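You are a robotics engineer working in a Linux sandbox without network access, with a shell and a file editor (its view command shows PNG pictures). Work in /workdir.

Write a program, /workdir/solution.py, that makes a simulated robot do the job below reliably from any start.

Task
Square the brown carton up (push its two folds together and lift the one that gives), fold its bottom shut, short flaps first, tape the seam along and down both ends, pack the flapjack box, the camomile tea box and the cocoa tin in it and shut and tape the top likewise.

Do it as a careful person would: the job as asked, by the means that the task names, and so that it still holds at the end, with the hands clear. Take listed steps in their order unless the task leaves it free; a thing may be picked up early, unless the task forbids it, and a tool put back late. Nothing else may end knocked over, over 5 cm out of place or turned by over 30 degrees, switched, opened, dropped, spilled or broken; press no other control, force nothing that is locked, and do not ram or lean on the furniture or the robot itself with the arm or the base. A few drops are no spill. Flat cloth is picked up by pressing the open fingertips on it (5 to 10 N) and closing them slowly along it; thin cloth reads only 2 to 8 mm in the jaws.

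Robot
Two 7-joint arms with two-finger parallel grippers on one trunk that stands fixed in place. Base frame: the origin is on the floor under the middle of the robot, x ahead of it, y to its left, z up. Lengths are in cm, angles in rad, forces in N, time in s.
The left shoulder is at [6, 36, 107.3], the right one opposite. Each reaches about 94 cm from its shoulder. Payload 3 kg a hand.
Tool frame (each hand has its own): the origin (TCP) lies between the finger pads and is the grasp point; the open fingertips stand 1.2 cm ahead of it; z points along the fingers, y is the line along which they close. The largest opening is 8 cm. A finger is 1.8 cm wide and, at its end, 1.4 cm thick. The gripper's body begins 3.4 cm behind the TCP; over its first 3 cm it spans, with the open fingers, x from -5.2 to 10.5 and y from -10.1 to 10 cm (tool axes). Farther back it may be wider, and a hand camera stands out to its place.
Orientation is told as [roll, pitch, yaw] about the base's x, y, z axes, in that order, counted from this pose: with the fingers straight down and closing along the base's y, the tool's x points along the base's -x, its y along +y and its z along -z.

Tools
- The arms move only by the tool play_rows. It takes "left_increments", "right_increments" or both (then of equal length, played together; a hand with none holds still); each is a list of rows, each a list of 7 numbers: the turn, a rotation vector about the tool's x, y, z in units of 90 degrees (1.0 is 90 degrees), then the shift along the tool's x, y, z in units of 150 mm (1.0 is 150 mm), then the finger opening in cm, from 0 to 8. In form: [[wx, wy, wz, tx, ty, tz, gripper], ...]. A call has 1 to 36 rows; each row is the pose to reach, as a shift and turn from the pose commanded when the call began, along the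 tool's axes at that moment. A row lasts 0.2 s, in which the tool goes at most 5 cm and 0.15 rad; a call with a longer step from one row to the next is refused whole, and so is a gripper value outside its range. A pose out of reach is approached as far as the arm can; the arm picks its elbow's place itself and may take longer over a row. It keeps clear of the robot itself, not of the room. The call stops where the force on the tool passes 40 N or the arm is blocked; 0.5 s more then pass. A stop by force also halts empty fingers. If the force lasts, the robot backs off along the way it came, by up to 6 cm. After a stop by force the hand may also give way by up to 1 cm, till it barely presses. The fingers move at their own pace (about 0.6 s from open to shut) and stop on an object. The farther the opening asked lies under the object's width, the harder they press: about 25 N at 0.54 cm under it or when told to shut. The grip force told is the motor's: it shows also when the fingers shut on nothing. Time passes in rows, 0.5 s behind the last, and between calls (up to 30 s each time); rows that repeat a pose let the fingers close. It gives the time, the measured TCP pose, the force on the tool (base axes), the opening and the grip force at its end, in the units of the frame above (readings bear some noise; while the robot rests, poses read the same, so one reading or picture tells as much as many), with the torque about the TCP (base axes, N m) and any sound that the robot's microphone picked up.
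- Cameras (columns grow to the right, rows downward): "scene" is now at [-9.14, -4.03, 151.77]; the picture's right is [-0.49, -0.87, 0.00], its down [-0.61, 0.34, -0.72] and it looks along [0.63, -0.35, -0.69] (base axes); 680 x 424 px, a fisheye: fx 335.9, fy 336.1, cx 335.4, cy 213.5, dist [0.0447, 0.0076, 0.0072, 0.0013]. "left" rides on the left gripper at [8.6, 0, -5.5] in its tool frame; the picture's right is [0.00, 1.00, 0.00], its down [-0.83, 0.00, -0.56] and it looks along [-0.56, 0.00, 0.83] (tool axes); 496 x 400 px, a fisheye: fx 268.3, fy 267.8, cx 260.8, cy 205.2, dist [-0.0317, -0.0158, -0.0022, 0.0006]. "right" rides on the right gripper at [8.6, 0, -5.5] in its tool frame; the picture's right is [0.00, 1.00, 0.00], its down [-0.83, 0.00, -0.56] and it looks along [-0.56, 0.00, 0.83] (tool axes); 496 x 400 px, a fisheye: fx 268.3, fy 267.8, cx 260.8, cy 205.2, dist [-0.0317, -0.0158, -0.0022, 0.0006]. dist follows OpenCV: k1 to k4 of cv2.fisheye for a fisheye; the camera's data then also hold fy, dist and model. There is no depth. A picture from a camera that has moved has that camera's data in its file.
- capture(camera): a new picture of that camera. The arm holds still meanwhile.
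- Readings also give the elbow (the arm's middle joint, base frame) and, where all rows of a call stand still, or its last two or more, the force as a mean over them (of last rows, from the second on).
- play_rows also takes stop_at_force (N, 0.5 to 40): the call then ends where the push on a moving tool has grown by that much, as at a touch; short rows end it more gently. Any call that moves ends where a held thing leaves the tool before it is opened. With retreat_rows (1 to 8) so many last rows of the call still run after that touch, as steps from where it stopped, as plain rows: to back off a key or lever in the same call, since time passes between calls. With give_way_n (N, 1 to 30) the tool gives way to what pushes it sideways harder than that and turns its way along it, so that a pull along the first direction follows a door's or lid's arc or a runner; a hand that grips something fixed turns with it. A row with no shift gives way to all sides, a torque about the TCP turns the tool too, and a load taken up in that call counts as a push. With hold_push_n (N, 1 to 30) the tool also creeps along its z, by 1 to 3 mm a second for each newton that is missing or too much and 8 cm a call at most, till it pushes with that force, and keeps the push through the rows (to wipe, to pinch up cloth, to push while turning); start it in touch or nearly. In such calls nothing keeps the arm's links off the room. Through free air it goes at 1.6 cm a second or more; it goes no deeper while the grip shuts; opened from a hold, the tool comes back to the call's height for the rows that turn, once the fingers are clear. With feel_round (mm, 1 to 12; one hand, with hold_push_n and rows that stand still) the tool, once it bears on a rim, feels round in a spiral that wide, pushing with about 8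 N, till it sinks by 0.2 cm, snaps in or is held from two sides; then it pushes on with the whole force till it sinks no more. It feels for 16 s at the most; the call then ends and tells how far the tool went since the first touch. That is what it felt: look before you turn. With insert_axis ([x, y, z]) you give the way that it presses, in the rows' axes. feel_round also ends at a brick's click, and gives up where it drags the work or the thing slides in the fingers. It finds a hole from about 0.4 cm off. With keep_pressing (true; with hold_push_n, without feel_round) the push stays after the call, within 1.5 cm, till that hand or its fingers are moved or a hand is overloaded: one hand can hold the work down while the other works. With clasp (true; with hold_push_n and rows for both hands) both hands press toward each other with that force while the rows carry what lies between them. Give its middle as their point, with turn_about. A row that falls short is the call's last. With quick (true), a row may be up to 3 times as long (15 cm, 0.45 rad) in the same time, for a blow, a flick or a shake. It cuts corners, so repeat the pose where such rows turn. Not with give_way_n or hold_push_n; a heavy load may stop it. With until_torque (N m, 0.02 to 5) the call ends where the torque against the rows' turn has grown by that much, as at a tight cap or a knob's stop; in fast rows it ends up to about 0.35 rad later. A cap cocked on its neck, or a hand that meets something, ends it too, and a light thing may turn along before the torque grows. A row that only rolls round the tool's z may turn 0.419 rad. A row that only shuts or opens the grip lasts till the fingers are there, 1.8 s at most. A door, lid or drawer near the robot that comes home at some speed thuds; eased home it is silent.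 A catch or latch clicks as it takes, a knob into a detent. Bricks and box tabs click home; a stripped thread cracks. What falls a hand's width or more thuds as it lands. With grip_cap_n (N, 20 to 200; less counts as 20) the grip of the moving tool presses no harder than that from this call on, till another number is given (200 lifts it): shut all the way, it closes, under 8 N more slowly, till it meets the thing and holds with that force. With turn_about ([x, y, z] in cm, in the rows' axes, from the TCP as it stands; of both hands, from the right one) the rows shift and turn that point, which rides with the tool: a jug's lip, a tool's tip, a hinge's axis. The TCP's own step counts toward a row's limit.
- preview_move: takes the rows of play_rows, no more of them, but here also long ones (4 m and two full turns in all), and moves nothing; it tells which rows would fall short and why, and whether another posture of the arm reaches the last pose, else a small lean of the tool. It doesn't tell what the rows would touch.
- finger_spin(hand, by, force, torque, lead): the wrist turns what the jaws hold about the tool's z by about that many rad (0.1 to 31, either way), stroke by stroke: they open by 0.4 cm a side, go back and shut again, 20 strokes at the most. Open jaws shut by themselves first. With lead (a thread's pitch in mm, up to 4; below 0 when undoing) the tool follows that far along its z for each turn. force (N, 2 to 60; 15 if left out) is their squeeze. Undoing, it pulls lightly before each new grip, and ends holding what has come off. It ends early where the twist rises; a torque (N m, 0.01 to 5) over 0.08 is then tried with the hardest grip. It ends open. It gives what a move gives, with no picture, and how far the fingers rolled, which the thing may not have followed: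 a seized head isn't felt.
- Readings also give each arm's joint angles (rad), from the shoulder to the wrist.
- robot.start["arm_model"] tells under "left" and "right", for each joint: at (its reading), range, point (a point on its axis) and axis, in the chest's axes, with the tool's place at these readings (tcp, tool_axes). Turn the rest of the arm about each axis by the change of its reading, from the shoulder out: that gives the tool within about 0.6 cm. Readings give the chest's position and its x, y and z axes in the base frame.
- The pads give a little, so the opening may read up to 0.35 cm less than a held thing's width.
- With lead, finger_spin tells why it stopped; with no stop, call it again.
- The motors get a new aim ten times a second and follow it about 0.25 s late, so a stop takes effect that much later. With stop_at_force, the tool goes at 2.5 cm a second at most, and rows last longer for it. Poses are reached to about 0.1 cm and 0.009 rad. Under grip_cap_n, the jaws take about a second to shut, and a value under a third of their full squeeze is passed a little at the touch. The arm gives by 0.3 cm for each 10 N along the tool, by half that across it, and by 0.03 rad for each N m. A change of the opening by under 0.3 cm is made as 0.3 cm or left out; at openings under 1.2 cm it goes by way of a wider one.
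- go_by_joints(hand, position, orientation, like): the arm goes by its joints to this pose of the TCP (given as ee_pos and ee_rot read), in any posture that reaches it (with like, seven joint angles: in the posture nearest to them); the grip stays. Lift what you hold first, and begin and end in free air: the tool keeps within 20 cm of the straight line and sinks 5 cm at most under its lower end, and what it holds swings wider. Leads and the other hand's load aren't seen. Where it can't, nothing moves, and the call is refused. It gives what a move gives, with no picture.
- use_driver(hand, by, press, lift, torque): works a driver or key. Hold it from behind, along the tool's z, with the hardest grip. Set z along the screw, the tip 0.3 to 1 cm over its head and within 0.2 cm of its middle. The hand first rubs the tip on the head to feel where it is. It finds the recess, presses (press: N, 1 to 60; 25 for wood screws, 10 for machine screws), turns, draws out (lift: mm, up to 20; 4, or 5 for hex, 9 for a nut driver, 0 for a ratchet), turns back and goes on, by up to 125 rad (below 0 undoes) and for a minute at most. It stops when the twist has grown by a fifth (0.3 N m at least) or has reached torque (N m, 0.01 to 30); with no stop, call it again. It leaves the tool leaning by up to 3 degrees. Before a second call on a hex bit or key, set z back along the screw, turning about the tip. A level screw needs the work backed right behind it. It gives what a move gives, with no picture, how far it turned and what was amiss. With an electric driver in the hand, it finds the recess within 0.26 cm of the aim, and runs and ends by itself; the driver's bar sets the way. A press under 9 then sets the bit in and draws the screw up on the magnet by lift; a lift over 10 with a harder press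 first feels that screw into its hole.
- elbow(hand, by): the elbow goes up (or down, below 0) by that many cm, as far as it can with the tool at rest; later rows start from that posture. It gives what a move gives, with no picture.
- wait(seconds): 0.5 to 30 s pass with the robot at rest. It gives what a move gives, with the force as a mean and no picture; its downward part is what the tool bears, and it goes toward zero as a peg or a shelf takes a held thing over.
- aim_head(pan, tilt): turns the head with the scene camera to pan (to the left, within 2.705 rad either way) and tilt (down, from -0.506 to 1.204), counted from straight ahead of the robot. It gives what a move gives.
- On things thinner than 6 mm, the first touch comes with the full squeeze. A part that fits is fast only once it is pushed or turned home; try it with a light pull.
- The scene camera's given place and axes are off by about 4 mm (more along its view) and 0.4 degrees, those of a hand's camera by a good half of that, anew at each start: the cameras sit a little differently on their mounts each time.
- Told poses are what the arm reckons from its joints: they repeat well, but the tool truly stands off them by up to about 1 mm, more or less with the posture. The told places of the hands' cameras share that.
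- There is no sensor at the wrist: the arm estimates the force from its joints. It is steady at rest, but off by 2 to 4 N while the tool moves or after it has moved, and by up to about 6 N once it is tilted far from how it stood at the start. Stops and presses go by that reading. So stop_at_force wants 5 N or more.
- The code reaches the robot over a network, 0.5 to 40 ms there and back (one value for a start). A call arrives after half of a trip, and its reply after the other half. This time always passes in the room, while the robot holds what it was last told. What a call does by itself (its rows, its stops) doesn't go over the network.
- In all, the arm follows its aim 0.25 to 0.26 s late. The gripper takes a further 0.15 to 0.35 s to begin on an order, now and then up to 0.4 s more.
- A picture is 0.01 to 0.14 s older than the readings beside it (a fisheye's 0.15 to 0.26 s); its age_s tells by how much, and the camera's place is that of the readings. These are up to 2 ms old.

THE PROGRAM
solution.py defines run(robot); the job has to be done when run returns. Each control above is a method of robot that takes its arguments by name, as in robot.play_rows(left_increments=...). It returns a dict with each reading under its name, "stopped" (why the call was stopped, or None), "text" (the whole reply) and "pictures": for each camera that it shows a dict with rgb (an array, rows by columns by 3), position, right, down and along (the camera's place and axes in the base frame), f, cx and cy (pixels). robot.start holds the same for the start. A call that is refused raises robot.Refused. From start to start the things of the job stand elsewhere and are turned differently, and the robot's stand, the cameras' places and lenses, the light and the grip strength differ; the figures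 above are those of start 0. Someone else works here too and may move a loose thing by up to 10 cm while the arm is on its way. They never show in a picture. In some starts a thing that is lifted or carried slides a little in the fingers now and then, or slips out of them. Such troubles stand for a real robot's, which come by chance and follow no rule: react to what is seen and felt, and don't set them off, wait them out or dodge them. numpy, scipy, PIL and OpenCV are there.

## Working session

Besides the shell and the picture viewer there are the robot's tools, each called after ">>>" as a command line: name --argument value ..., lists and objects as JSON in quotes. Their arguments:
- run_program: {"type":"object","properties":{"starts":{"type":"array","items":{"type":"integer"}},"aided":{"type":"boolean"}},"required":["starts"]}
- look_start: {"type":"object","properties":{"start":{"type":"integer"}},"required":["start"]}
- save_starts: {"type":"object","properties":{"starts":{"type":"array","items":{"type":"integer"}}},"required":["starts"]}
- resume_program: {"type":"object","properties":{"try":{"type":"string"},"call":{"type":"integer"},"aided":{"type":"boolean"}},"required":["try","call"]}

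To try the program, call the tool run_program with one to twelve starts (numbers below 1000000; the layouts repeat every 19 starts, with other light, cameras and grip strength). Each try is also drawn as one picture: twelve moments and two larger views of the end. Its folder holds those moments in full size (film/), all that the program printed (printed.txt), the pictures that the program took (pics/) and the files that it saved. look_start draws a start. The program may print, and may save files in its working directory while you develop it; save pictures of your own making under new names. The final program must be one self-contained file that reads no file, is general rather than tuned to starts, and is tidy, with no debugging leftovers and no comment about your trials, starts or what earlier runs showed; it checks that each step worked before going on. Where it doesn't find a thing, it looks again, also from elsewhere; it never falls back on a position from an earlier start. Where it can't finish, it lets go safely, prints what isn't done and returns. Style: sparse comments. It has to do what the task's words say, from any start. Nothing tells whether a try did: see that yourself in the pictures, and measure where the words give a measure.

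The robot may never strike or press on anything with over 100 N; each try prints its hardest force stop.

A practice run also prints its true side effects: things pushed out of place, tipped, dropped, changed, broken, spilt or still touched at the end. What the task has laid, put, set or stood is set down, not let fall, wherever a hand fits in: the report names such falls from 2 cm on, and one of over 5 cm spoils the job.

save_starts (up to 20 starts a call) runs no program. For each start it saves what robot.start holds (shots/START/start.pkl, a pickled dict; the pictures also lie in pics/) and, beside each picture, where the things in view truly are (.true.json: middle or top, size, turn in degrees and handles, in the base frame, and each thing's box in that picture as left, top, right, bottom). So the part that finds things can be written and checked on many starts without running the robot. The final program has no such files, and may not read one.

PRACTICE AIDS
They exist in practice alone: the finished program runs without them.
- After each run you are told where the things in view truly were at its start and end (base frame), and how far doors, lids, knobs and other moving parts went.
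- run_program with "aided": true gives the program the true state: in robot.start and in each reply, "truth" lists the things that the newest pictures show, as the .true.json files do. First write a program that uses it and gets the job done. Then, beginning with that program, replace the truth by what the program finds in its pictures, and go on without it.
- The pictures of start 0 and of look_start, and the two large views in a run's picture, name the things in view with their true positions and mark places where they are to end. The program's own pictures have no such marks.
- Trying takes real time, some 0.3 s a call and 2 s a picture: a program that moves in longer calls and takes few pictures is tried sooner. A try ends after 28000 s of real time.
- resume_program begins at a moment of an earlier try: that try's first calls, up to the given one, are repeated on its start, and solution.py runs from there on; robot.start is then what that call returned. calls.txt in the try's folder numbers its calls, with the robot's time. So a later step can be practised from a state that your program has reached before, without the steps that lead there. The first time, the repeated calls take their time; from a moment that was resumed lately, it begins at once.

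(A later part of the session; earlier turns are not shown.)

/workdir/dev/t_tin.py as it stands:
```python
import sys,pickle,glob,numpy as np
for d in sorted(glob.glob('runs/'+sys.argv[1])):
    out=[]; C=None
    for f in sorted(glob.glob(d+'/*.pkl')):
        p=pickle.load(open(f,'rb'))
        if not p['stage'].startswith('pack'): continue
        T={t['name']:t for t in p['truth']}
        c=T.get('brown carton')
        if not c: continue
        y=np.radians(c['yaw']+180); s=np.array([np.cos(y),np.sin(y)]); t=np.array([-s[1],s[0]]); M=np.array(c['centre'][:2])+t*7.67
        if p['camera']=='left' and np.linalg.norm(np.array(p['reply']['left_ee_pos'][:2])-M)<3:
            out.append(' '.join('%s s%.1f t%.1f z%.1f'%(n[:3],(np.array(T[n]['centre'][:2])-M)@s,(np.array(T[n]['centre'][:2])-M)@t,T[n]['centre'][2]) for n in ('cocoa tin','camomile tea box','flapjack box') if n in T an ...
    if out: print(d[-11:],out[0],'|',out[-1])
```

>>> run_program --starts '[38,39,40,41,42,43,44,45,46,47,48,49]' --aided true

```text
start 38: the program ran to its end; ended at 972 s after 434 calls; force stops 0; side effects: none; picture: runs/073_start38/film.png
truly, at the start (base frame, cm): brown carton middle [73.9, -19.0, 74.2], turned -99.0 degrees; flapjack box middle [78.9, 4.9, 76.1], turned 88.0 degrees; brown carton inside top [69.0, -18.2, 81.8], turned -99.0 degrees; camomile tea box middle [89.8, 18.7, 76.4], turned 162.0 degrees; cocoa tin middle [64.2, 3.4, 76.8], turned -133.0 degrees; brown carton back bottom flap middle [62.4, -32.4, 75.1], turned to 0.0 degrees (shut 90.0, open 0.0); brown carton front bottom flap middle [64.6, -17.6, 74.2], turned to 0.0 degrees (shut 90.0, open 0.0); brown carton back wall middle [71.7, -33.8, 75.1], turned to 178.0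 degrees (shut 90.0, open 0.0); brown carton left bottom flap middle [65.5, -14.2, 74.8], turned to 0.0 degrees (shut 90.0, open 0.0); brown carton left wall middle [74.4, -15.5, 74.8], turned to 2.0 degrees (shut 90.0, open 0.0); brown carton back top flap middle [80.9, -35.2, 75.1], turned to 0.0 degrees (shut 90.0, open 0.0); brown carton front top flap middle [83.2, -20.4, 74.2], turned to 0.0 degrees (shut 90.0, open 0.0); brown carton left top flap middle [83.3, -16.9, 74.8], turned to 0.0 degrees (shut 90.0, open 0.0); red tape gun middle [76.4, -55.2, 76.9], turned 17.0 degrees
truly, at the end (base frame, cm): brown carton middle [61.2, -10.3, 79.7], turned 153.0 degrees; brown carton right top flap middle [57.8, 0.2, 84.9], turned to 89.9 degrees (shut 90.0, open 0.0); brown carton back top flap middle [65.7, 0.3, 85.3], turned to 90.2 degrees (shut 90.0, open 0.0); brown carton right wall middle [54.3, 1.8, 79.7], turned to 87.4 degrees (shut 90.0, open 0.0); brown carton back wall middle [67.5, 3.7, 79.7], turned to 92.6 degrees (shut 90.0, open 0.0); brown carton front top flap middle [62.9, -6.9, 85.3], turned to 90.2 degrees (shut 90.0, open 0.0); red tape gun middle [76.3, -55.3, 76.9], turned 17.0 degrees; brown carton left top flap middle [70.8, -6.7, 84.9], turned to 89.9 degrees (shut 90.0, open 0.0)
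truly, parts that move: brown carton back bottom flap turns from 90 (shut) to 0 (open) degrees: 0 at the start, -5.7 to 90.3 on the way, 90 at the end; brown carton front bottom flap turns from 90 (shut) to 0 (open) degrees: 0 at the start, -1.5 to 90.3 on the way, 90 at the end; brown carton back wall turns from 90 (shut) to 0 (open) degrees: 178 at the start, 88.8 to 178 on the way, 92.6 at the end; brown carton left bottom flap turns from 90 (shut) to 0 (open) degrees: 0 at the start, 0 to 110.5 on the way, 89.7 at the end; brown carton left wall turns from 90 (shut) to 0 (open) degrees: 2 at the start, 2 to 91.2 on the way, 87.4 at the end; brown carton back top flap turns from 90 (shut) to 0 (open) degrees: 0 at the start, -113.8 to 90.3 on the way, 90.2 at the end; brown carton front top flap turns from 90 (shut) to 0 (open) degrees: 0 at the start, -114.5 to 90.3 on the way, 90.2 at the end; brown carton left top flap turns from 90 (shut) to 0 (open) degrees: 0 at the start, 0 to 110.9 on the way, 89.9 at the end
434 DONE 434

start 39: the program ran to its end; ended at 1256 s after 602 calls; force stops 0; side effects: none; picture: runs/073_start39/film.png
truly, at the start (base frame, cm): brown carton middle [66.6, -15.1, 74.2], turned -87.0 degrees; flapjack box middle [71.8, 6.3, 76.1], turned 152.0 degrees; brown carton inside top [61.7, -15.3, 81.8], turned -87.0 degrees; camomile tea box middle [86.4, 13.5, 76.4], turned -152.0 degrees; cocoa tin middle [60.6, 16.3, 76.8], turned 78.0 degrees; brown carton back bottom flap middle [58.1, -30.5, 75.1], turned to 0.0 degrees (shut 90.0, open 0.0); brown carton front bottom flap middle [57.3, -15.6, 74.2], turned to 0.0 degrees (shut 90.0, open 0.0); brown carton left bottom flap middle [57.5, -12.0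, 74.8], turned to 0.0 degrees (shut 90.0, open 0.0); brown carton back wall middle [67.5, -30.0, 75.1], turned to 178.0 degrees (shut 90.0, open 0.0); brown carton left wall middle [66.4, -11.5, 74.8], turned to 2.0 degrees (shut 90.0, open 0.0); brown carton back top flap middle [76.8, -29.5, 75.1], turned to 0.0 degrees (shut 90.0, open 0.0); brown carton front top flap middle [76.0, -14.5, 74.2], turned to 0.0 degrees (shut 90.0, open 0.0); brown carton left top flap middle [75.4, -11.0, 74.8], turned to 0.0 degrees (shut 90.0, open 0.0)
truly, at the end (base frame, cm): brown carton middle [58.9, -9.5, 79.7], turned 151.0 degrees; brown carton right top flap middle [55.9, 1.1, 84.9], turned to 89.9 degrees (shut 90.0, open 0.0); brown carton back top flap middle [63.9, 0.9, 85.3], turned to 90.2 degrees (shut 90.0, open 0.0); brown carton right wall middle [52.5, 2.8, 79.7], turned to 87.4 degrees (shut 90.0, open 0.0); brown carton back wall middle [65.7, 4.3, 79.7], turned to 92.6 degrees (shut 90.0, open 0.0); brown carton front top flap middle [60.7, -6.1, 85.3], turned to 90.2 degrees (shut 90.0, open 0.0); brown carton left top flap middle [68.7, -6.3, 84.9], turned to 89.9 degrees (shut 90.0, open 0.0); red tape gun middle [81.7, -57.6, 76.9], turned 29.0 degrees
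truly, parts that move: brown carton back bottom flap turns from 90 (shut) to 0 (open) degrees: 0 at the start, -4.9 to 90.3 on the way, 90 at the end; brown carton front bottom flap turns from 90 (shut) to 0 (open) degrees: 0 at the start, -1.7 to 90.3 on the way, 90 at the end; brown carton left bottom flap turns from 90 (shut) to 0 (open) degrees: 0 at the start, 0 to 114.1 on the way, 89.7 at the end; brown carton back wall turns from 90 (shut) to 0 (open) degrees: 178 at the start, 89.2 to 178 on the way, 92.6 at the end; brown carton left wall turns from 90 (shut) to 0 (open) degrees: 2 at the start, 2 to 90.8 on the way, 87.4 at the end; brown carton back top flap turns from 90 (shut) to 0 (open) degrees: 0 at the start, -112.9 to 90.3 on the way, 90.2 at the end; brown carton front top flap turns from 90 (shut) to 0 (open) degrees: 0 at the start, -114.3 to 90.3 on the way, 90.2 at the end; brown carton left top flap turns from 90 (shut) to 0 (open) degrees: 0 at the start, 0 to 111.4 on the way, 89.9 at the end
44 Trouble: the camomile tea box does not stay put
66 Trouble: the camomile tea box does not stay put
216 Trouble: a thing slipped out of the right hand
314 Trouble: the left hand missed its hold
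450 Trouble: a thing slipped out of the right hand
499 Trouble: a thing slipped out of the right hand
602 DONE 602

start 40: the program ran to its end; ended at 954 s after 431 calls; force stops 0; side effects: none; picture: runs/073_start40/film.png
truly, at the start (base frame, cm): brown carton middle [68.2, -26.1, 74.2], turned -61.0 degrees; flapjack box middle [71.5, -3.9, 76.1], turned -164.0 degrees; brown carton inside top [63.8, -28.6, 81.8], turned -61.0 degrees; camomile tea box middle [80.5, 12.3, 76.4], turned -65.0 degrees; cocoa tin middle [67.8, 16.7, 76.8], turned 122.0 degrees; brown carton front bottom flap middle [60.0, -30.7, 74.2], turned to 0.0 degrees (shut 90.0, open 0.0); brown carton left bottom flap middle [58.6, -27.5, 74.8], turned to 0.0 degrees (shut 90.0, open 0.0); brown carton back bottom flap middle [67.3, -43.8, 75.1], turned to 0.0 degrees (shut 90.0, open 0.0); brown carton left wall middle [66.4, -23.1, 74.8], turned to 2.0 degrees (shut 90.0, open 0.0); brown carton back wall middle [75.5, -39.2, 75.1], turned to 178.0 degrees (shut 90.0, open 0.0); brown carton left top flap middle [74.3, -18.7, 74.8], turned to 0.0 degrees (shut 90.0, open 0.0); brown carton front top flap middle [76.3, -21.5, 74.2], turned to 0.0 degrees (shut 90.0, open 0.0); brown carton back top flap middle [83.7, -34.6, 75.1], turned to 0.0 degrees (shut 90.0, open 0.0); red tape gun middle [86.7, -63.0, 76.9], turned 7.0 degrees
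truly, at the end (base frame, cm): brown carton middle [58.7, -9.2, 79.7], turned 146.0 degrees; brown carton right top flap middle [56.7, 1.5, 84.9], turned to 89.9 degrees (shut 90.0, open 0.0); brown carton back top flap middle [64.6, 0.7, 85.3], turned to 90.2 degrees (shut 90.0, open 0.0); brown carton right wall middle [53.4, 3.5, 79.7], turned to 87.7 degrees (shut 90.0, open 0.0); brown carton back wall middle [66.8, 3.9, 79.7], turned to 92.3 degrees (shut 90.0, open 0.0); brown carton front top flap middle [60.9, -6.0, 85.3], turned to 90.2 degrees (shut 90.0, open 0.0); brown carton left top flap middle [68.8, -6.9, 84.9], turned to 89.9 degrees (shut 90.0, open 0.0)
truly, parts that move: brown carton front bottom flap turns from 90 (shut) to 0 (open) degrees: 0 at the start, -1.5 to 90.4 on the way, 90 at the end; brown carton left bottom flap turns from 90 (shut) to 0 (open) degrees: 0 at the start, 0 to 111.6 on the way, 89.7 at the end; brown carton back bottom flap turns from 90 (shut) to 0 (open) degrees: 0 at the start, -5.5 to 90.3 on the way, 90 at the end; brown carton left wall turns from 90 (shut) to 0 (open) degrees: 2 at the start, 2 to 91.3 on the way, 87.7 at the end; brown carton back wall turns from 90 (shut) to 0 (open) degrees: 178 at the start, 88.7 to 178 on the way, 92.3 at the end; brown carton left top flap turns from 90 (shut) to 0 (open) degrees: 0 at the start, 0 to 113.1 on the way, 89.9 at the end; brown carton front top flap turns from 90 (shut) to 0 (open) degrees: 0 at the start, -114.7 to 90.3 on the way, 90.2 at the end; brown carton back top flap turns from 90 (shut) to 0 (open) degrees: 0 at the start, -113.3 to 90.3 on the way, 90.2 at the end
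431 DONE 431

start 41: the program ran to its end; ended at 1044 s after 491 calls; force stops 0; side effects: none; picture: runs/073_start41/film.png
truly, at the start (base frame, cm): brown carton middle [72.8, -25.9, 74.2], turned -74.0 degrees; flapjack box middle [68.9, 16.9, 76.1], turned 23.0 degrees; brown carton inside top [68.1, -27.3, 81.8], turned -74.0 degrees; camomile tea box middle [71.8, -5.4, 76.4], turned 74.0 degrees; cocoa tin middle [60.9, -2.8, 76.8], turned -109.0 degrees; brown carton back bottom flap middle [68.0, -42.9, 75.1], turned to 0.0 degrees (shut 90.0, open 0.0); brown carton front bottom flap middle [63.8, -28.5, 74.2], turned to 0.0 degrees (shut 90.0, open 0.0); brown carton left bottom flap middle [63.2, -25.0, 74.8], turned to 0.0 degrees (shut 90.0, open 0.0); brown carton back wall middle [77.0, -40.3, 75.1], turned to 178.0 degrees (shut 90.0, open 0.0); brown carton left wall middle [71.9, -22.5, 74.8], turned to 2.0 degrees (shut 90.0, open 0.0); red tape gun middle [71.0, -65.8, 76.9], turned 21.0 degrees; brown carton back top flap middle [86.0, -37.7, 75.1], turned to 0.0 degrees (shut 90.0, open 0.0)
truly, at the end (base frame, cm): brown carton middle [58.8, -10.3, 79.7], turned 149.0 degrees; brown carton right top flap middle [56.1, 0.4, 84.9], turned to 89.8 degrees (shut 90.0, open 0.0); brown carton back top flap middle [64.1, -0.1, 85.3], turned to 90.1 degrees (shut 90.0, open 0.0); brown carton right wall middle [52.8, 2.2, 79.7], turned to 87.4 degrees (shut 90.0, open 0.0); brown carton back wall middle [66.0, 3.2, 79.7], turned to 92.6 degrees (shut 90.0, open 0.0); brown carton front top flap middle [60.7, -7.0, 85.3], turned to 90.2 degrees (shut 90.0, open 0.0); brown carton left top flap middle [68.7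, -7.4, 84.9], turned to 89.8 degrees (shut 90.0, open 0.0); red tape gun middle [70.9, -65.9, 76.9], turned 21.0 degrees
truly, parts that move: brown carton back bottom flap turns from 90 (shut) to 0 (open) degrees: 0 at the start, -5.8 to 90.3 on the way, 90 at the end; brown carton front bottom flap turns from 90 (shut) to 0 (open) degrees: 0 at the start, -1.4 to 90.3 on the way, 90 at the end; brown carton left bottom flap turns from 90 (shut) to 0 (open) degrees: 0 at the start, 0 to 111.5 on the way, 89.7 at the end; brown carton back wall turns from 90 (shut) to 0 (open) degrees: 178 at the start, 89.5 to 178 on the way, 92.6 at the end; brown carton left wall turns from 90 (shut) to 0 (open) degrees: 2 at the start, 2 to 90.5 on the way, 87.4 at the end; brown carton back top flap turns from 90 (shut) to 0 (open) degrees: 0 at the start, -113.7 to 90.3 on the way, 90.1 at the end; brown carton left top flap turns from 90 (shut) to 0 (open) degrees: 0 at the start, 0 to 111.2 on the way, 89.8 at the end; brown carton front top flap turns from 90 (shut) to 0 (open) degrees: 0 at the start, -112.9 to 90.3 on the way, 90.2 at the end
287 Trouble: the cocoa tin does not stay put
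491 DONE 491

start 42: the program ran to its end; ended at 964 s after 431 calls; force stops 0; side effects: none; picture: runs/073_start42/film.png
truly, at the start (base frame, cm): brown carton middle [70.1, -21.3, 74.2], turned -75.0 degrees; flapjack box middle [58.6, 4.1, 76.1], turned 122.0 degrees; brown carton inside top [65.3, -22.6, 81.8], turned -75.0 degrees; camomile tea box middle [78.7, 17.1, 76.4], turned 166.0 degrees; cocoa tin middle [69.6, 1.6, 76.8], turned 38.0 degrees; brown carton back bottom flap middle [64.9, -38.2, 75.1], turned to 0.0 degrees (shut 90.0, open 0.0); brown carton front bottom flap middle [61.1, -23.7, 74.2], turned to 0.0 degrees (shut 90.0, open 0.0); brown carton left bottom flap middle [60.5, -20.2, 74.8], turned to 0.0 degrees (shut 90.0, open 0.0); brown carton back wall middle [74.0, -35.8, 75.1], turned to 178.0 degrees (shut 90.0, open 0.0); brown carton left wall middle [69.2, -17.9, 74.8], turned to 2.0 degrees (shut 90.0, open 0.0); brown carton back top flap middle [83.1, -33.4, 75.1], turned to 0.0 degrees (shut 90.0, open 0.0); brown carton front top flap middle [79.2, -18.9, 74.2], turned to 0.0 degrees (shut 90.0, open 0.0); brown carton left top flap middle [77.9, -15.6, 74.8], turned to 0.0 degrees (shut 90.0, open 0.0)
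truly, at the end (base frame, cm): brown carton middle [60.1, -9.7, 79.7], turned 151.0 degrees; brown carton right top flap middle [57.2, 0.9, 84.9], turned to 89.9 degrees (shut 90.0, open 0.0); brown carton back top flap middle [65.2, 0.7, 85.3], turned to 90.2 degrees (shut 90.0, open 0.0); brown carton right wall middle [53.8, 2.7, 79.7], turned to 87.4 degrees (shut 90.0, open 0.0); brown carton back wall middle [67.0, 4.0, 79.7], turned to 92.6 degrees (shut 90.0, open 0.0); brown carton front top flap middle [62.0, -6.3, 85.3], turned to 90.2 degrees (shut 90.0, open 0.0); brown carton left top flap middle [69.9, -6.6, 84.9], turned to 89.9 degrees (shut 90.0, open 0.0); red tape gun middle [77.3, -60.0, 76.9], turned -6.0 degrees
truly, parts that move: brown carton back bottom flap turns from 90 (shut) to 0 (open) degrees: 0 at the start, -5.5 to 90.3 on the way, 90 at the end; brown carton front bottom flap turns from 90 (shut) to 0 (open) degrees: 0 at the start, -1.4 to 90.3 on the way, 90 at the end; brown carton left bottom flap turns from 90 (shut) to 0 (open) degrees: 0 at the start, 0 to 117.5 on the way, 89.7 at the end; brown carton back wall turns from 90 (shut) to 0 (open) degrees: 178 at the start, 88.7 to 178 on the way, 92.6 at the end; brown carton left wall turns from 90 (shut) to 0 (open) degrees: 2 at the start, 2 to 91.3 on the way, 87.4 at the end; brown carton back top flap turns from 90 (shut) to 0 (open) degrees: 0 at the start, -113.3 to 90.3 on the way, 90.2 at the end; brown carton front top flap turns from 90 (shut) to 0 (open) degrees: 0 at the start, -115.1 to 90.3 on the way, 90.2 at the end; brown carton left top flap turns from 90 (shut) to 0 (open) degrees: 0 at the start, 0 to 110.6 on the way, 89.9 at the end
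431 DONE 431

start 43: the program ran to its end; ended at 1097 s after 513 calls; force stops 0; side effects: none; picture: runs/073_start43/film.png
truly, at the start (base frame, cm): brown carton middle [62.4, -8.4, 74.2], turned -82.0 degrees; flapjack box middle [80.8, 0.2, 76.1], turned 94.0 degrees; brown carton inside top [57.5, -9.1, 81.8], turned -82.0 degrees; camomile tea box middle [78.5, 18.8, 76.4], turned -139.0 degrees; cocoa tin middle [55.6, 9.0, 76.8], turned 161.0 degrees; brown carton back bottom flap middle [55.3, -24.6, 75.1], turned to 0.0 degrees (shut 90.0, open 0.0); brown carton back wall middle [64.6, -23.2, 75.1], turned to 178.0 degrees (shut 90.0, open 0.0); brown carton back top flap middle [73.9, -21.8, 75.1], turned to 0.0 degrees (shut 90.0, open 0.0); brown carton front bottom flap middle [53.1, -9.8, 74.2], turned to 0.0 degrees (shut 90.0, open 0.0); brown carton left bottom flap middle [53.0, -6.2, 74.8], turned to 0.0 degrees (shut 90.0, open 0.0); brown carton left top flap middle [70.8, -3.6, 74.8], turned to 0.0 degrees (shut 90.0, open 0.0); brown carton left wall middle [61.9, -4.9, 74.8], turned to 2.0 degrees (shut 90.0, open 0.0); brown carton front top flap middle [71.7, -7.0, 74.2], turned to 0.0 degrees (shut 90.0, open 0.0); red tape gun middle [69.6, -62.0, 76.9], turned 1.0 degrees
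truly, at the end (base frame, cm): brown carton middle [58.4, -10.0, 79.7], turned 155.0 degrees; brown carton right top flap middle [54.8, 0.4, 84.9], turned to 89.9 degrees (shut 90.0, open 0.0); brown carton back top flap middle [62.8, 0.7, 85.3], turned to 90.2 degrees (shut 90.0, open 0.0); brown carton back wall middle [64.4, 4.2, 79.7], turned to 92.4 degrees (shut 90.0, open 0.0); brown carton right wall middle [51.3, 1.9, 79.7], turned to 87.6 degrees (shut 90.0, open 0.0); brown carton front top flap middle [60.0, -6.5, 85.3], turned to 90.2 degrees (shut 90.0, open 0.0); red tape gun middle [69.5, -62.2, 76.9], turned 1.0 degrees; brown carton left top flap middle [68.0, -6.2, 84.9], turned to 89.9 degrees (shut 90.0, open 0.0)
truly, parts that move: brown carton back bottom flap turns from 90 (shut) to 0 (open) degrees: 0 at the start, -5.4 to 90.3 on the way, 90 at the end; brown carton back wall turns from 90 (shut) to 0 (open) degrees: 178 at the start, 88.7 to 178 on the way, 92.4 at the end; brown carton back top flap turns from 90 (shut) to 0 (open) degrees: 0 at the start, -112.6 to 90.3 on the way, 90.2 at the end; brown carton front bottom flap turns from 90 (shut) to 0 (open) degrees: 0 at the start, -1.5 to 90.3 on the way, 90 at the end; brown carton left bottom flap turns from 90 (shut) to 0 (open) degrees: 0 at the start, 0 to 109.8 on the way, 89.7 at the end; brown carton left top flap turns from 90 (shut) to 0 (open) degrees: 0 at the start, 0 to 112.7 on the way, 89.9 at the end; brown carton left wall turns from 90 (shut) to 0 (open) degrees: 2 at the start, 2 to 91.3 on the way, 87.6 at the end; brown carton front top flap turns from 90 (shut) to 0 (open) degrees: 0 at the start, -113.9 to 90.3 on the way, 90.2 at the end
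216 Trouble: a thing slipped out of the right hand
338 Trouble: something is in the way of the left hand
513 DONE 513

start 44: the program ran to its end; ended at 937 s after 429 calls; force stops 0; side effects: none; picture: runs/073_start44/film.png
truly, at the start (base frame, cm): flapjack box middle [79.0, 13.9, 76.1], turned -83.0 degrees; brown carton inside top [70.6, -10.2, 81.8], turned -122.0 degrees; camomile tea box middle [92.0, 15.0, 76.4], turned -123.0 degrees; cocoa tin middle [60.7, 12.8, 76.8], turned 177.0 degrees; brown carton back wall middle [66.8, -25.5, 75.1], turned to 178.0 degrees (shut 90.0, open 0.0); brown carton back bottom flap middle [58.8, -20.5, 75.1], turned to 0.0 degrees (shut 90.0, open 0.0); brown carton right bottom flap middle [57.3, -23.7, 74.4], turned to -0.0 degrees (shut 90.0, open 0.0); brown carton back top flap middle [74.7, -30.5, 75.1], turned to 0.0 degrees (shut 90.0, open 0.0); brown carton front bottom flap middle [66.8, -7.8, 74.2], turned to 0.0 degrees (shut 90.0, open 0.0); brown carton left wall middle [76.6, -9.9, 74.8], turned to 2.0 degrees (shut 90.0, open 0.0); brown carton left bottom flap middle [69.0, -5.1, 74.8], turned to 0.0 degrees (shut 90.0, open 0.0); brown carton front top flap middle [82.7, -17.8, 74.2], turned to 0.0 degrees (shut 90.0, open 0.0); brown carton left top flap middle [84.2, -14.7, 74.8], turned to 0.0 degrees (shut 90.0, open 0.0); red tape gun middle [84.3, -45.5, 76.9], turned 11.0 degrees
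truly, at the end (base frame, cm): brown carton middle [59.3, -9.6, 79.7], turned 155.0 degrees; brown carton right top flap middle [55.8, 0.7, 84.9], turned to 89.9 degrees (shut 90.0, open 0.0); brown carton back top flap middle [63.8, 1.1, 85.3], turned to 90.2 degrees (shut 90.0, open 0.0); brown carton back wall middle [65.4, 4.5, 79.7], turned to 92.2 degrees (shut 90.0, open 0.0); brown carton right wall middle [52.3, 2.3, 79.7], turned to 87.8 degrees (shut 90.0, open 0.0); brown carton front top flap middle [61.0, -6.1, 85.3], turned to 90.2 degrees (shut 90.0, open 0.0); brown carton left top flap middle [69.0, -5.8, 84.9], turned to 89.9 degrees (shut 90.0, open 0.0); red tape gun middle [84.6, -45.5, 76.9], turned 12.0 degrees
truly, parts that move: brown carton back wall turns from 90 (shut) to 0 (open) degrees: 178 at the start, 89.3 to 178 on the way, 92.2 at the end; brown carton back bottom flap turns from 90 (shut) to 0 (open) degrees: 0 at the start, -4.6 to 90.3 on the way, 90 at the end; brown carton right bottom flap turns from 90 (shut) to 0 (open) degrees: -0 at the start, -0 to 115.6 on the way, 89.8 at the end; brown carton back top flap turns from 90 (shut) to 0 (open) degrees: 0 at the start, -115.3 to 90.3 on the way, 90.2 at the end; brown carton front bottom flap turns from 90 (shut) to 0 (open) degrees: 0 at the start, -1.4 to 90.3 on the way, 90 at the end; brown carton left wall turns from 90 (shut) to 0 (open) degrees: 2 at the start, 2 to 90.7 on the way, 87.8 at the end; brown carton left bottom flap turns from 90 (shut) to 0 (open) degrees: 0 at the start, 0 to 111.9 on the way, 89.7 at the end; brown carton front top flap turns from 90 (shut) to 0 (open) degrees: 0 at the start, -114.6 to 90.3 on the way, 90.2 at the end
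429 DONE 429

start 45: the program ran to its end; ended at 1001 s after 478 calls; force stops 0; side effects: none; picture: runs/073_start45/film.png
truly, at the start (base frame, cm): brown carton middle [73.8, -19.9, 74.2], turned -111.0 degrees; flapjack box middle [62.6, 9.3, 76.1], turned 64.0 degrees; brown carton inside top [69.1, -18.1, 81.8], turned -111.0 degrees; camomile tea box middle [77.1, 1.4, 76.4], turned 166.0 degrees; cocoa tin middle [51.3, 10.5, 76.8], turned 155.0 degrees; brown carton back bottom flap middle [59.6, -30.5, 75.1], turned to 0.0 degrees (shut 90.0, open 0.0); brown carton right bottom flap middle [58.7, -33.9, 74.4], turned to -0.0 degrees (shut 90.0, open 0.0); brown carton back wall middle [68.3, -33.9, 75.1], turned to 178.0 degrees (shut 90.0, open 0.0); brown carton front bottom flap middle [65.0, -16.5, 74.2], turned to 0.0 degrees (shut 90.0, open 0.0); brown carton back top flap middle [77.1, -37.3, 75.1], turned to 0.0 degrees (shut 90.0, open 0.0); brown carton left bottom flap middle [66.6, -13.4, 74.8], turned to 0.0 degrees (shut 90.0, open 0.0); brown carton left wall middle [75.0, -16.7, 74.8], turned to 2.0 degrees (shut 90.0, open 0.0); red tape gun middle [77.7, -53.4, 76.9], turned 12.0 degrees; brown carton front top flap middle [82.5, -23.3, 74.2], turned to 0.0 degrees (shut 90.0, open 0.0)
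truly, at the end (base frame, cm): brown carton middle [58.5, -9.4, 79.7], turned 152.0 degrees; brown carton right top flap middle [55.4, 1.1, 84.9], turned to 89.9 degrees (shut 90.0, open 0.0); brown carton back top flap middle [63.4, 1.0, 85.3], turned to 90.2 degrees (shut 90.0, open 0.0); brown carton back wall middle [65.2, 4.4, 79.7], turned to 92.6 degrees (shut 90.0, open 0.0); brown carton right wall middle [52.0, 2.8, 79.7], turned to 87.4 degrees (shut 90.0, open 0.0); brown carton front top flap middle [60.3, -6.1, 85.3], turned to 90.2 degrees (shut 90.0, open 0.0); brown carton left top flap middle [68.3, -6.2, 84.9], turned to 89.9 degrees (shut 90.0, open 0.0); red tape gun middle [77.7, -53.5, 76.9], turned 12.0 degrees
truly, parts that move: brown carton back bottom flap turns from 90 (shut) to 0 (open) degrees: 0 at the start, -5.9 to 90.3 on the way, 90 at the end; brown carton right bottom flap turns from 90 (shut) to 0 (open) degrees: -0 at the start, -0 to 105.6 on the way, 89.8 at the end; brown carton back wall turns from 90 (shut) to 0 (open) degrees: 178 at the start, 89.3 to 178 on the way, 92.6 at the end; brown carton front bottom flap turns from 90 (shut) to 0 (open) degrees: 0 at the start, -1.5 to 90.3 on the way, 90 at the end; brown carton back top flap turns from 90 (shut) to 0 (open) degrees: 0 at the start, -113.1 to 90.3 on the way, 90.2 at the end; brown carton left bottom flap turns from 90 (shut) to 0 (open) degrees: 0 at the start, 0 to 112 on the way, 89.7 at the end; brown carton left wall turns from 90 (shut) to 0 (open) degrees: 2 at the start, 2 to 90.7 on the way, 87.4 at the end; brown carton front top flap turns from 90 (shut) to 0 (open) degrees: 0 at the start, -114.1 to 90.3 on the way, 90.2 at the end
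283 Trouble: the cocoa tin is not to be seen
309 Trouble: the cocoa tin is not to be seen
478 DONE 478

start 46: the program ran to its end; ended at 953 s after 425 calls; force stops 0; side effects: none; picture: runs/073_start46/film.png
truly, at the start (base frame, cm): brown carton middle [62.4, -13.0, 74.2], turned -86.0 degrees; flapjack box middle [73.8, 20.5, 76.1], turned -177.0 degrees; brown carton inside top [57.5, -13.4, 81.8], turned -86.0 degrees; camomile tea box middle [82.0, 0.7, 76.4], turned 142.0 degrees; cocoa tin middle [67.7, 6.5, 76.8], turned -36.0 degrees; brown carton back wall middle [63.4, -28.0, 75.1], turned to 178.0 degrees (shut 90.0, open 0.0); brown carton back bottom flap middle [54.0, -28.6, 75.1], turned to 0.0 degrees (shut 90.0, open 0.0); brown carton back top flap middle [72.8, -27.4, 75.1], turned to 0.0 degrees (shut 90.0, open 0.0); brown carton left bottom flap middle [53.2, -10.1, 74.8], turned to 0.0 degrees (shut 90.0, open 0.0); brown carton front bottom flap middle [53.1, -13.6, 74.2], turned to 0.0 degrees (shut 90.0, open 0.0); brown carton left wall middle [62.2, -9.5, 74.8], turned to 2.0 degrees (shut 90.0, open 0.0); brown carton front top flap middle [71.8, -12.4, 74.2], turned to 0.0 degrees (shut 90.0, open 0.0); brown carton left top flap middle [71.2, -8.9, 74.8], turned to 0.0 degrees (shut 90.0, open 0.0)
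truly, at the end (base frame, cm): brown carton middle [58.0, -8.2, 79.7], turned 148.0 degrees; brown carton right top flap middle [55.6, 2.4, 84.9], turned to 89.9 degrees (shut 90.0, open 0.0); brown carton back top flap middle [63.6, 1.8, 85.3], turned to 90.2 degrees (shut 90.0, open 0.0); brown carton right wall middle [52.3, 4.3, 79.7], turned to 88.2 degrees (shut 90.0, open 0.0); brown carton back wall middle [65.6, 5.1, 79.7], turned to 91.8 degrees (shut 90.0, open 0.0); brown carton front top flap middle [60.0, -5.0, 85.3], turned to 90.2 degrees (shut 90.0, open 0.0); brown carton left top flap middle [68.0, -5.5, 84.9], turned to 89.9 degrees (shut 90.0, open 0.0); red tape gun middle [79.5, -55.9, 76.9], turned 9.0 degrees
truly, parts that move: brown carton back wall turns from 90 (shut) to 0 (open) degrees: 178 at the start, 89.2 to 178 on the way, 91.8 at the end; brown carton back bottom flap turns from 90 (shut) to 0 (open) degrees: 0 at the start, -5.1 to 90.3 on the way, 90 at the end; brown carton back top flap turns from 90 (shut) to 0 (open) degrees: 0 at the start, -113.9 to 90.3 on the way, 90.2 at the end; brown carton left bottom flap turns from 90 (shut) to 0 (open) degrees: 0 at the start, 0 to 111.1 on the way, 89.7 at the end; brown carton front bottom flap turns from 90 (shut) to 0 (open) degrees: 0 at the start, -1.4 to 90.3 on the way, 90 at the end; brown carton left wall turns from 90 (shut) to 0 (open) degrees: 2 at the start, 2 to 90.8 on the way, 88.2 at the end; brown carton front top flap turns from 90 (shut) to 0 (open) degrees: 0 at the start, -115.6 to 90.3 on the way, 90.2 at the end; brown carton left top flap turns from 90 (shut) to 0 (open) degrees: 0 at the start, 0 to 111.3 on the way, 89.9 at the end
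425 DONE 425

start 47: the program ran to its end; ended at 956 s after 425 calls; force stops 0; side effects: none; picture: runs/073_start47/film.png
truly, at the start (base frame, cm): brown carton middle [62.1, -14.0, 74.2], turned -63.0 degrees; flapjack box middle [66.4, 19.0, 76.1], turned -92.0 degrees; brown carton inside top [57.7, -16.2, 81.8], turned -63.0 degrees; camomile tea box middle [84.0, 7.3, 76.4], turned -19.0 degrees; cocoa tin middle [60.7, 6.6, 76.8], turned -69.0 degrees; brown carton left top flap middle [68.6, -6.8, 74.8], turned to 0.0 degrees (shut 90.0, open 0.0); brown carton left bottom flap middle [52.5, -14.9, 74.8], turned to 0.0 degrees (shut 90.0, open 0.0); brown carton front bottom flap middle [53.8, -18.2, 74.2], turned to 0.0 degrees (shut 90.0, open 0.0); brown carton left wall middle [60.5, -10.8, 74.8], turned to 2.0 degrees (shut 90.0, open 0.0); brown carton back bottom flap middle [60.5, -31.6, 75.1], turned to 0.0 degrees (shut 90.0, open 0.0); brown carton front top flap middle [70.5, -9.7, 74.2], turned to 0.0 degrees (shut 90.0, open 0.0); brown carton back wall middle [68.9, -27.3, 75.1], turned to 178.0 degrees (shut 90.0, open 0.0); brown carton back top flap middle [77.3, -23.1, 75.1], turned to 0.0 degrees (shut 90.0, open 0.0)
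truly, at the end (base frame, cm): brown carton middle [59.1, -9.7, 79.7], turned 151.0 degrees; brown carton right top flap middle [56.1, 0.8, 84.9], turned to 89.9 degrees (shut 90.0, open 0.0); brown carton back top flap middle [64.1, 0.7, 85.3], turned to 90.2 degrees (shut 90.0, open 0.0); brown carton right wall middle [52.7, 2.5, 79.7], turned to 87.8 degrees (shut 90.0, open 0.0); brown carton back wall middle [66.0, 4.1, 79.7], turned to 92.2 degrees (shut 90.0, open 0.0); brown carton front top flap middle [60.9, -6.3, 85.3], turned to 90.2 degrees (shut 90.0, open 0.0); brown carton left top flap middle [68.9, -6.5, 84.9], turned to 89.9 degrees (shut 90.0, open 0.0); red tape gun middle [81.4, -53.5, 76.9], turned 1.0 degrees
truly, parts that move: brown carton left top flap turns from 90 (shut) to 0 (open) degrees: 0 at the start, 0 to 115 on the way, 89.9 at the end; brown carton left bottom flap turns from 90 (shut) to 0 (open) degrees: 0 at the start, 0 to 109.5 on the way, 89.7 at the end; brown carton front bottom flap turns from 90 (shut) to 0 (open) degrees: 0 at the start, -1.4 to 90.3 on the way, 90 at the end; brown carton left wall turns from 90 (shut) to 0 (open) degrees: 2 at the start, 2 to 91.3 on the way, 87.8 at the end; brown carton back bottom flap turns from 90 (shut) to 0 (open) degrees: 0 at the start, -5.3 to 90.3 on the way, 90 at the end; brown carton front top flap turns from 90 (shut) to 0 (open) degrees: 0 at the start, -113.9 to 90.3 on the way, 90.2 at the end; brown carton back wall turns from 90 (shut) to 0 (open) degrees: 178 at the start, 88.7 to 178 on the way, 92.2 at the end; brown carton back top flap turns from 90 (shut) to 0 (open) degrees: 0 at the start, -113.8 to 90.3 on the way, 90.2 at the end
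425 DONE 425

start 48: the program ran to its end; ended at 947 s after 427 calls; force stops 0; side effects: none; picture: runs/073_start48/film.png
truly, at the start (base frame, cm): brown carton middle [65.6, -16.6, 74.2], turned -49.0 degrees; flapjack box middle [65.9, 16.4, 76.1], turned -119.0 degrees; brown carton inside top [61.9, -19.9, 81.8], turned -49.0 degrees; camomile tea box middle [84.3, 19.2, 76.4], turned 94.0 degrees; cocoa tin middle [54.3, 3.8, 76.8], turned -53.0 degrees; brown carton left top flap middle [70.2, -8.1, 74.8], turned to 0.0 degrees (shut 90.0, open 0.0); brown carton left bottom flap middle [56.5, -19.8, 74.8], turned to 0.0 degrees (shut 90.0, open 0.0); brown carton front bottom flap middle [58.5, -22.7, 74.2], turned to 0.0 degrees (shut 90.0, open 0.0); brown carton left wall middle [63.3, -14.0, 74.8], turned to 2.0 degrees (shut 90.0, open 0.0); brown carton front top flap middle [72.7, -10.5, 74.2], turned to 0.0 degrees (shut 90.0, open 0.0); brown carton back bottom flap middle [68.3, -34.1, 75.1], turned to 0.0 degrees (shut 90.0, open 0.0)
truly, at the end (base frame, cm): brown carton middle [60.3, -10.3, 79.7], turned 154.0 degrees; brown carton right top flap middle [56.9, 0.1, 84.9], turned to 89.9 degrees (shut 90.0, open 0.0); brown carton back top flap middle [64.8, 0.3, 85.3], turned to 90.2 degrees (shut 90.0, open 0.0); brown carton right wall middle [53.4, 1.6, 79.7], turned to 87.5 degrees (shut 90.0, open 0.0); brown carton back wall middle [66.5, 3.8, 79.7], turned to 92.5 degrees (shut 90.0, open 0.0); red tape gun middle [70.6, -53.5, 76.9], turned 3.0 degrees; brown carton front top flap middle [62.0, -6.9, 85.3], turned to 90.2 degrees (shut 90.0, open 0.0); brown carton left top flap middle [70.0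, -6.6, 84.9], turned to 89.9 degrees (shut 90.0, open 0.0)
truly, parts that move: brown carton left top flap turns from 90 (shut) to 0 (open) degrees: 0 at the start, -0.1 to 113.2 on the way, 89.9 at the end; brown carton left bottom flap turns from 90 (shut) to 0 (open) degrees: 0 at the start, 0 to 110.4 on the way, 89.7 at the end; brown carton front bottom flap turns from 90 (shut) to 0 (open) degrees: 0 at the start, -1.3 to 90.3 on the way, 90 at the end; brown carton left wall turns from 90 (shut) to 0 (open) degrees: 2 at the start, 2 to 91.4 on the way, 87.5 at the end; brown carton front top flap turns from 90 (shut) to 0 (open) degrees: 0 at the start, -115.1 to 90.3 on the way, 90.2 at the end; brown carton back bottom flap turns from 90 (shut) to 0 (open) degrees: 0 at the start, -5.4 to 90.3 on the way, 90 at the end; brown carton back wall turns from 90 (shut) to 0 (open) degrees: 178 at the start, 88.6 to 178 on the way, 92.5 at the end; brown carton back top flap turns from 90 (shut) to 0 (open) degrees: 0 at the start, -114 to 90.3 on the way, 90.2 at the end
427 DONE 427

start 49: the program ran to its end; ended at 1158 s after 518 calls; force stops 0; side effects: none; picture: runs/073_start49/film.png
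truly, at the start (base frame, cm): brown carton middle [71.4, -21.0, 74.2], turned -87.0 degrees; flapjack box middle [63.8, 0.2, 76.1], turned 18.0 degrees; brown carton inside top [66.5, -21.3, 81.8], turned -87.0 degrees; camomile tea box middle [66.4, 20.3, 76.4], turned -8.0 degrees; cocoa tin middle [81.1, -2.2, 76.8], turned 77.0 degrees; brown carton back bottom flap middle [62.8, -36.4, 75.1], turned to 0.0 degrees (shut 90.0, open 0.0); brown carton front bottom flap middle [62.1, -21.5, 74.2], turned to 0.0 degrees (shut 90.0, open 0.0); brown carton left bottom flap middle [62.3, -17.9, 74.8], turned to 0.0 degrees (shut 90.0, open 0.0); brown carton back wall middle [72.1, -36.0, 75.1], turned to 178.0 degrees (shut 90.0, open 0.0); brown carton left wall middle [71.3, -17.5, 74.8], turned to 2.0 degrees (shut 90.0, open 0.0); brown carton back top flap middle [81.5, -35.5, 75.1], turned to 0.0 degrees (shut 90.0, open 0.0)
truly, at the end (base frame, cm): brown carton middle [60.0, -10.8, 79.7], turned 152.0 degrees; brown carton right top flap middle [56.9, -0.3, 84.9], turned to 89.9 degrees (shut 90.0, open 0.0); brown carton back top flap middle [64.9, -0.3, 85.3], turned to 90.2 degrees (shut 90.0, open 0.0); brown carton right wall middle [53.5, 1.4, 79.7], turned to 87.4 degrees (shut 90.0, open 0.0); brown carton back wall middle [66.7, 3.0, 79.7], turned to 92.6 degrees (shut 90.0, open 0.0); brown carton front top flap middle [61.8, -7.4, 85.3], turned to 90.2 degrees (shut 90.0, open 0.0); brown carton left top flap middle [69.7, -7.5, 84.9], turned to 89.9 degrees (shut 90.0, open 0.0); red tape gun middle [82.2, -57.5, 76.9], turned 34.0 degrees
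truly, parts that move: brown carton back bottom flap turns from 90 (shut) to 0 (open) degrees: 0 at the start, -5.7 to 90.3 on the way, 90 at the end; brown carton front bottom flap turns from 90 (shut) to 0 (open) degrees: 0 at the start, -1.5 to 90.3 on the way, 90 at the end; brown carton left bottom flap turns from 90 (shut) to 0 (open) degrees: 0 at the start, 0 to 110 on the way, 89.7 at the end; brown carton back wall turns from 90 (shut) to 0 (open) degrees: 178 at the start, 88.9 to 178 on the way, 92.6 at the end; brown carton left wall turns from 90 (shut) to 0 (open) degrees: 2 at the start, 2 to 91.1 on the way, 87.4 at the end; brown carton back top flap turns from 90 (shut) to 0 (open) degrees: 0 at the start, -114.8 to 90.3 on the way, 90.2 at the end; brown carton left top flap turns from 90 (shut) to 0 (open) degrees: 0 at the start, 0 to 113.2 on the way, 89.9 at the end; brown carton front top flap turns from 90 (shut) to 0 (open) degrees: 0 at the start, -114 to 90.3 on the way, 90.2 at the end
257 Trouble: the left hand missed its hold
423 Trouble: the roller missed the carton
518 DONE 518
```

```bash
cd /workdir; cp -r src dev/src_073; echo 39; sed -n '/== 1/,/== 2/p' runs/073_start39/log.txt | cut -c1-110 | head -32; echo 41; sed -n '/== 6/,/== 7/p' runs/073_start41/log.txt | cut -c1-110 | head -24; echo 45;  sed -n '/== 6/,/== 7/p' runs/073_start45/log.txt | cut -c1-110 | head -30; python dev/t_tin.py '073*' | cut -c1-40
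```

```text
39
== 1 clear the table 5
  9 item 0.99 coco (60.8,16.6) 0 h5.6  | true coco (60.6,16.3) 78 h5.6 
    grip left 5.34 17.7
    set down -0.24 off 6 [0.8 1.2 0.6]
  20 item 0.68 flap (71.8,6.3) 152 h4.2  | true flap (71.8,6.3) 152 h4.2 
    grip left 4.59 18.2
    set down -0.07 off 6 [ 0.7  0.3 -1.3]
  31 item 0.96 camo (86.4,13.8) 28 h4.8  | true camo (86.4,13.5) -152 h4.8 
  34 item 0.94 camo (86.2,13.7) 29 h4.8  | true camo (86.4,13.5) -152 h4.8 
  37 item 0.90 camo (86.4,13.8) 29 h4.8  | true camo (86.4,13.5) -152 h4.8 
  40 item 0.98 camo (86.1,13.7) 28 h4.8  | true camo (86.4,13.5) -152 h4.8 
  43 item 0.92 camo (86.4,13.8) 29 h4.8  | true camo (86.4,13.5) -152 h4.8 
  at 43 Trouble ['clear_table:988', 'park:951', 'take:922'] [ 0.7  1.  -0.2] [-2.1 -1.   0.1] 7.79 7.99 [86.1 
Trouble: the camomile tea box does not stay put
  50 item 0.91 camo (85.9,13.9) 28 h4.8  | true camo (86.4,13.5) -152 h4.8 
  53 item 0.92 camo (86.3,13.8) 29 h4.8  | true camo (86.4,13.5) -152 h4.8 
  56 item 0.99 camo (86.1,13.7) 28 h4.8  | true camo (86.4,13.5) -152 h4.8 
  59 item 0.91 camo (86.4,13.8) 29 h4.8  | true camo (86.4,13.5) -152 h4.8 
  62 item 0.97 camo (86.1,13.7) 29 h4.8  | true camo (86.4,13.5) -152 h4.8 
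  65 item 0.93 camo (86.3,13.8) 29 h4.8  | true camo (86.4,13.5) -152 h4.8 
  at 65 Trouble ['clear_table:988', 'park:951', 'take:922'] [ 0.4  0.7 -1.4] [0.1 1.9 0.8] 7.79 7.99 [86.1 13.
Trouble: the camomile tea box does not stay put
  72 item 0.94 camo (86.0,13.8) 29 h4.8  | true camo (86.4,13.5) -152 h4.8 
  75 item 0.91 camo (86.0,13.6) 29 h4.8  | true camo (86.4,13.5) -152 h4.8 
    grip left 5.07 17.7
    set down -0.05 off 6 [ 0.7 -0.7  0.7]
== 2 square the carton up 83
41
== 6 pack the three things 245
  249 carton 1.27 upright (62.0,-2.9) -28.2 sk88 r-58 l-56 f3 n2  | true upright (62.0,-2.8) -29.0 sk88 r-57 l
  253 item -1.00 None  | true coco (56.1,30.7) -138 h5.6 
  256 item 0.74 coco (56.0,30.5) 0 h5.6  | true coco (56.1,30.7) -138 h5.6 
  259 item -1.00 None  | true coco (56.1,30.7) -138 h5.6 
  262 item -1.00 None  | true coco (56.1,30.7) -138 h5.6 
  265 item 0.70 coco (56.3,31.0) 0 h5.6  | true coco (56.1,30.7) -138 h5.6 
  268 item -1.00 None  | true coco (56.1,30.7) -138 h5.6 
  271 item 0.68 coco (56.5,30.8) 0 h5.6  | true coco (56.1,30.7) -138 h5.6 
  274 item -1.00 None  | true coco (56.1,30.7) -138 h5.6 
  277 item -1.00 None  | true coco (56.1,30.7) -138 h5.6 
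  280 item 0.61 coco (55.9,30.8) 0 h5.6  | true coco (56.1,30.7) -138 h5.6 
  283 item -1.00 None  | true coco (56.1,30.7) -138 h5.6 
  286 item 0.54 coco (56.0,30.9) 0 h5.6  | true coco (56.1,30.7) -138 h5.6 
  at 286 Trouble ['pack:1594', 'put_in:1553', 'take:922'] [ 0.3 -0.4 -0.4] [ 0.7 -1.4  0.7] 8.0 8.0 [ 56.  36.
Trouble: the cocoa tin does not stay put
  292 packed -1.00 None  
  295 item 0.77 coco (56.0,30.7) 0 h5.6  | true coco (56.1,30.7) -138 h5.6 
  299 carton 1.26 upright (62.0,-2.9) -28.2 sk88 r-58 l-56 f4 n2  | true upright (62.0,-2.8) -29.0 sk88 r-57 l
  303 item 0.47 coco (56.2,31.0) 0 h5.6  | true coco (56.1,30.7) -138 h5.6 
    grip left 5.32 18.4
  315 packed 0.53 coco (56.3,1.5) 0 h5.6  
  319 carton 1.23 upright (62.0,-2.9) -28.5 sk88 r-58 l-56 f3 n2  | true upright (62.0,-2.8) -29.0 sk88 r-57 l
  323 item 0.95 camo (75.2,30.9) 90 h4.8  | true camo (75.2,30.8) 91 h4.8 
45
== 6 pack the three things 247
  251 carton 1.25 upright (62.0,-2.8) -28.6 sk88 r-60 l-58 f0 n2  | true upright (61.9,-2.9) -28.0 sk87 r-58 l
  255 item 0.83 coco (56.0,32.8) 0 h5.6  | true coco (56.0,32.8) 125 h5.6 
    grip left 5.33 21.4
  267 packed -1.00 None  
  270 item -1.00 None  | true coco (55.8,1.7) 60 h5.6 
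  273 item -1.00 None  | true coco (55.8,1.7) 60 h5.6 
  276 item -1.00 None  | true coco (55.8,1.7) 60 h5.6 
  279 item -1.00 None  | true coco (55.8,1.7) 60 h5.6 
  282 item -1.00 None  | true coco (55.8,1.7) 60 h5.6 
  at 282 Trouble ['attempt:1647', 'pack:1602', 'find_item:878', 'search:855'] [ 0.8 -1.2 -0.4] [ 2.2  0.1 -0.9
Trouble: the cocoa tin is not to be seen
  289 carton 1.21 upright (62.0,-2.8) -28.2 sk88 r-60 l-58 f-2 n2  | true upright (61.9,-2.9) -28.0 sk87 r-58 
  293 item -1.00 None  | true coco (55.8,1.7) 60 h5.6 
  296 item -1.00 None  | true coco (55.8,1.7) 60 h5.6 
  299 item -1.00 None  | true coco (55.8,1.7) 60 h5.6 
  302 item -1.00 None  | true coco (55.8,1.7) 60 h5.6 
  305 item -1.00 None  | true coco (55.8,1.7) 60 h5.6 
  308 item -1.00 None  | true coco (55.8,1.7) 60 h5.6 
  at 308 Trouble ['pack:1594', 'put_in:1553', 'take:913', 'see_item:882', 'find_item:878', 'search:855'] [ 0. 
Trouble: the cocoa tin is not to be seen
  314 packed 0.53 coco (54.5,1.7) 0 h5.6  
  319 carton 1.23 upright (62.0,-2.9) -28.1 sk88 r-58 l-58 f0 n-3  | true upright (61.9,-2.9) -28.0 sk87 r-58 
  323 item 0.92 camo (75.0,32.8) 90 h4.8  | true camo (74.9,32.7) 90 h4.8 
    grip left 5.04 20.9
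    set down -0.05 off 6 [ 1.  -1.3  0.9]
  335 packed 1.17 camo (62.4,-3.2) 62 h4.8  
  339 carton 1.21 upright (62.0,-2.9) -28.4 sk88 r-58 l-57 f0 n0  | true upright (61.9,-2.9) -28.0 sk87 r-57 l
  343 item 0.78 flap (65.8,32.9) 92 h4.2  | true flap (65.7,32.7) 92 h4.2 
    grip left 4.59 21.7
073_start38 coc s-7.1 t1.5 z77.5 | coc s
073_start39  | coc s-8.4 t1.2 z77.5 cam 
073_start40 coc s-7.6 t1.2 z77.5 | coc s
073_start41  | coc s-7.9 t1.2 z77.5 cam 
073_start42 coc s-7.8 t1.1 z77.5 | coc s
073_start43 coc s-7.7 t1.3 z77.5 | coc s
073_start44 coc s-8.1 t1.3 z77.5 | coc s
073_start45 coc s-7.9 t1.2 z77.5 | coc s
073_start46 coc s-7.3 t1.8 z77.5 | coc s
073_start47 coc s-7.8 t1.8 z77.5 | coc s
073_start48 coc s-7.6 t1.4 z77.5 | coc s
073_start49  | coc s-8.0 t1.1 z77.5 cam 
```

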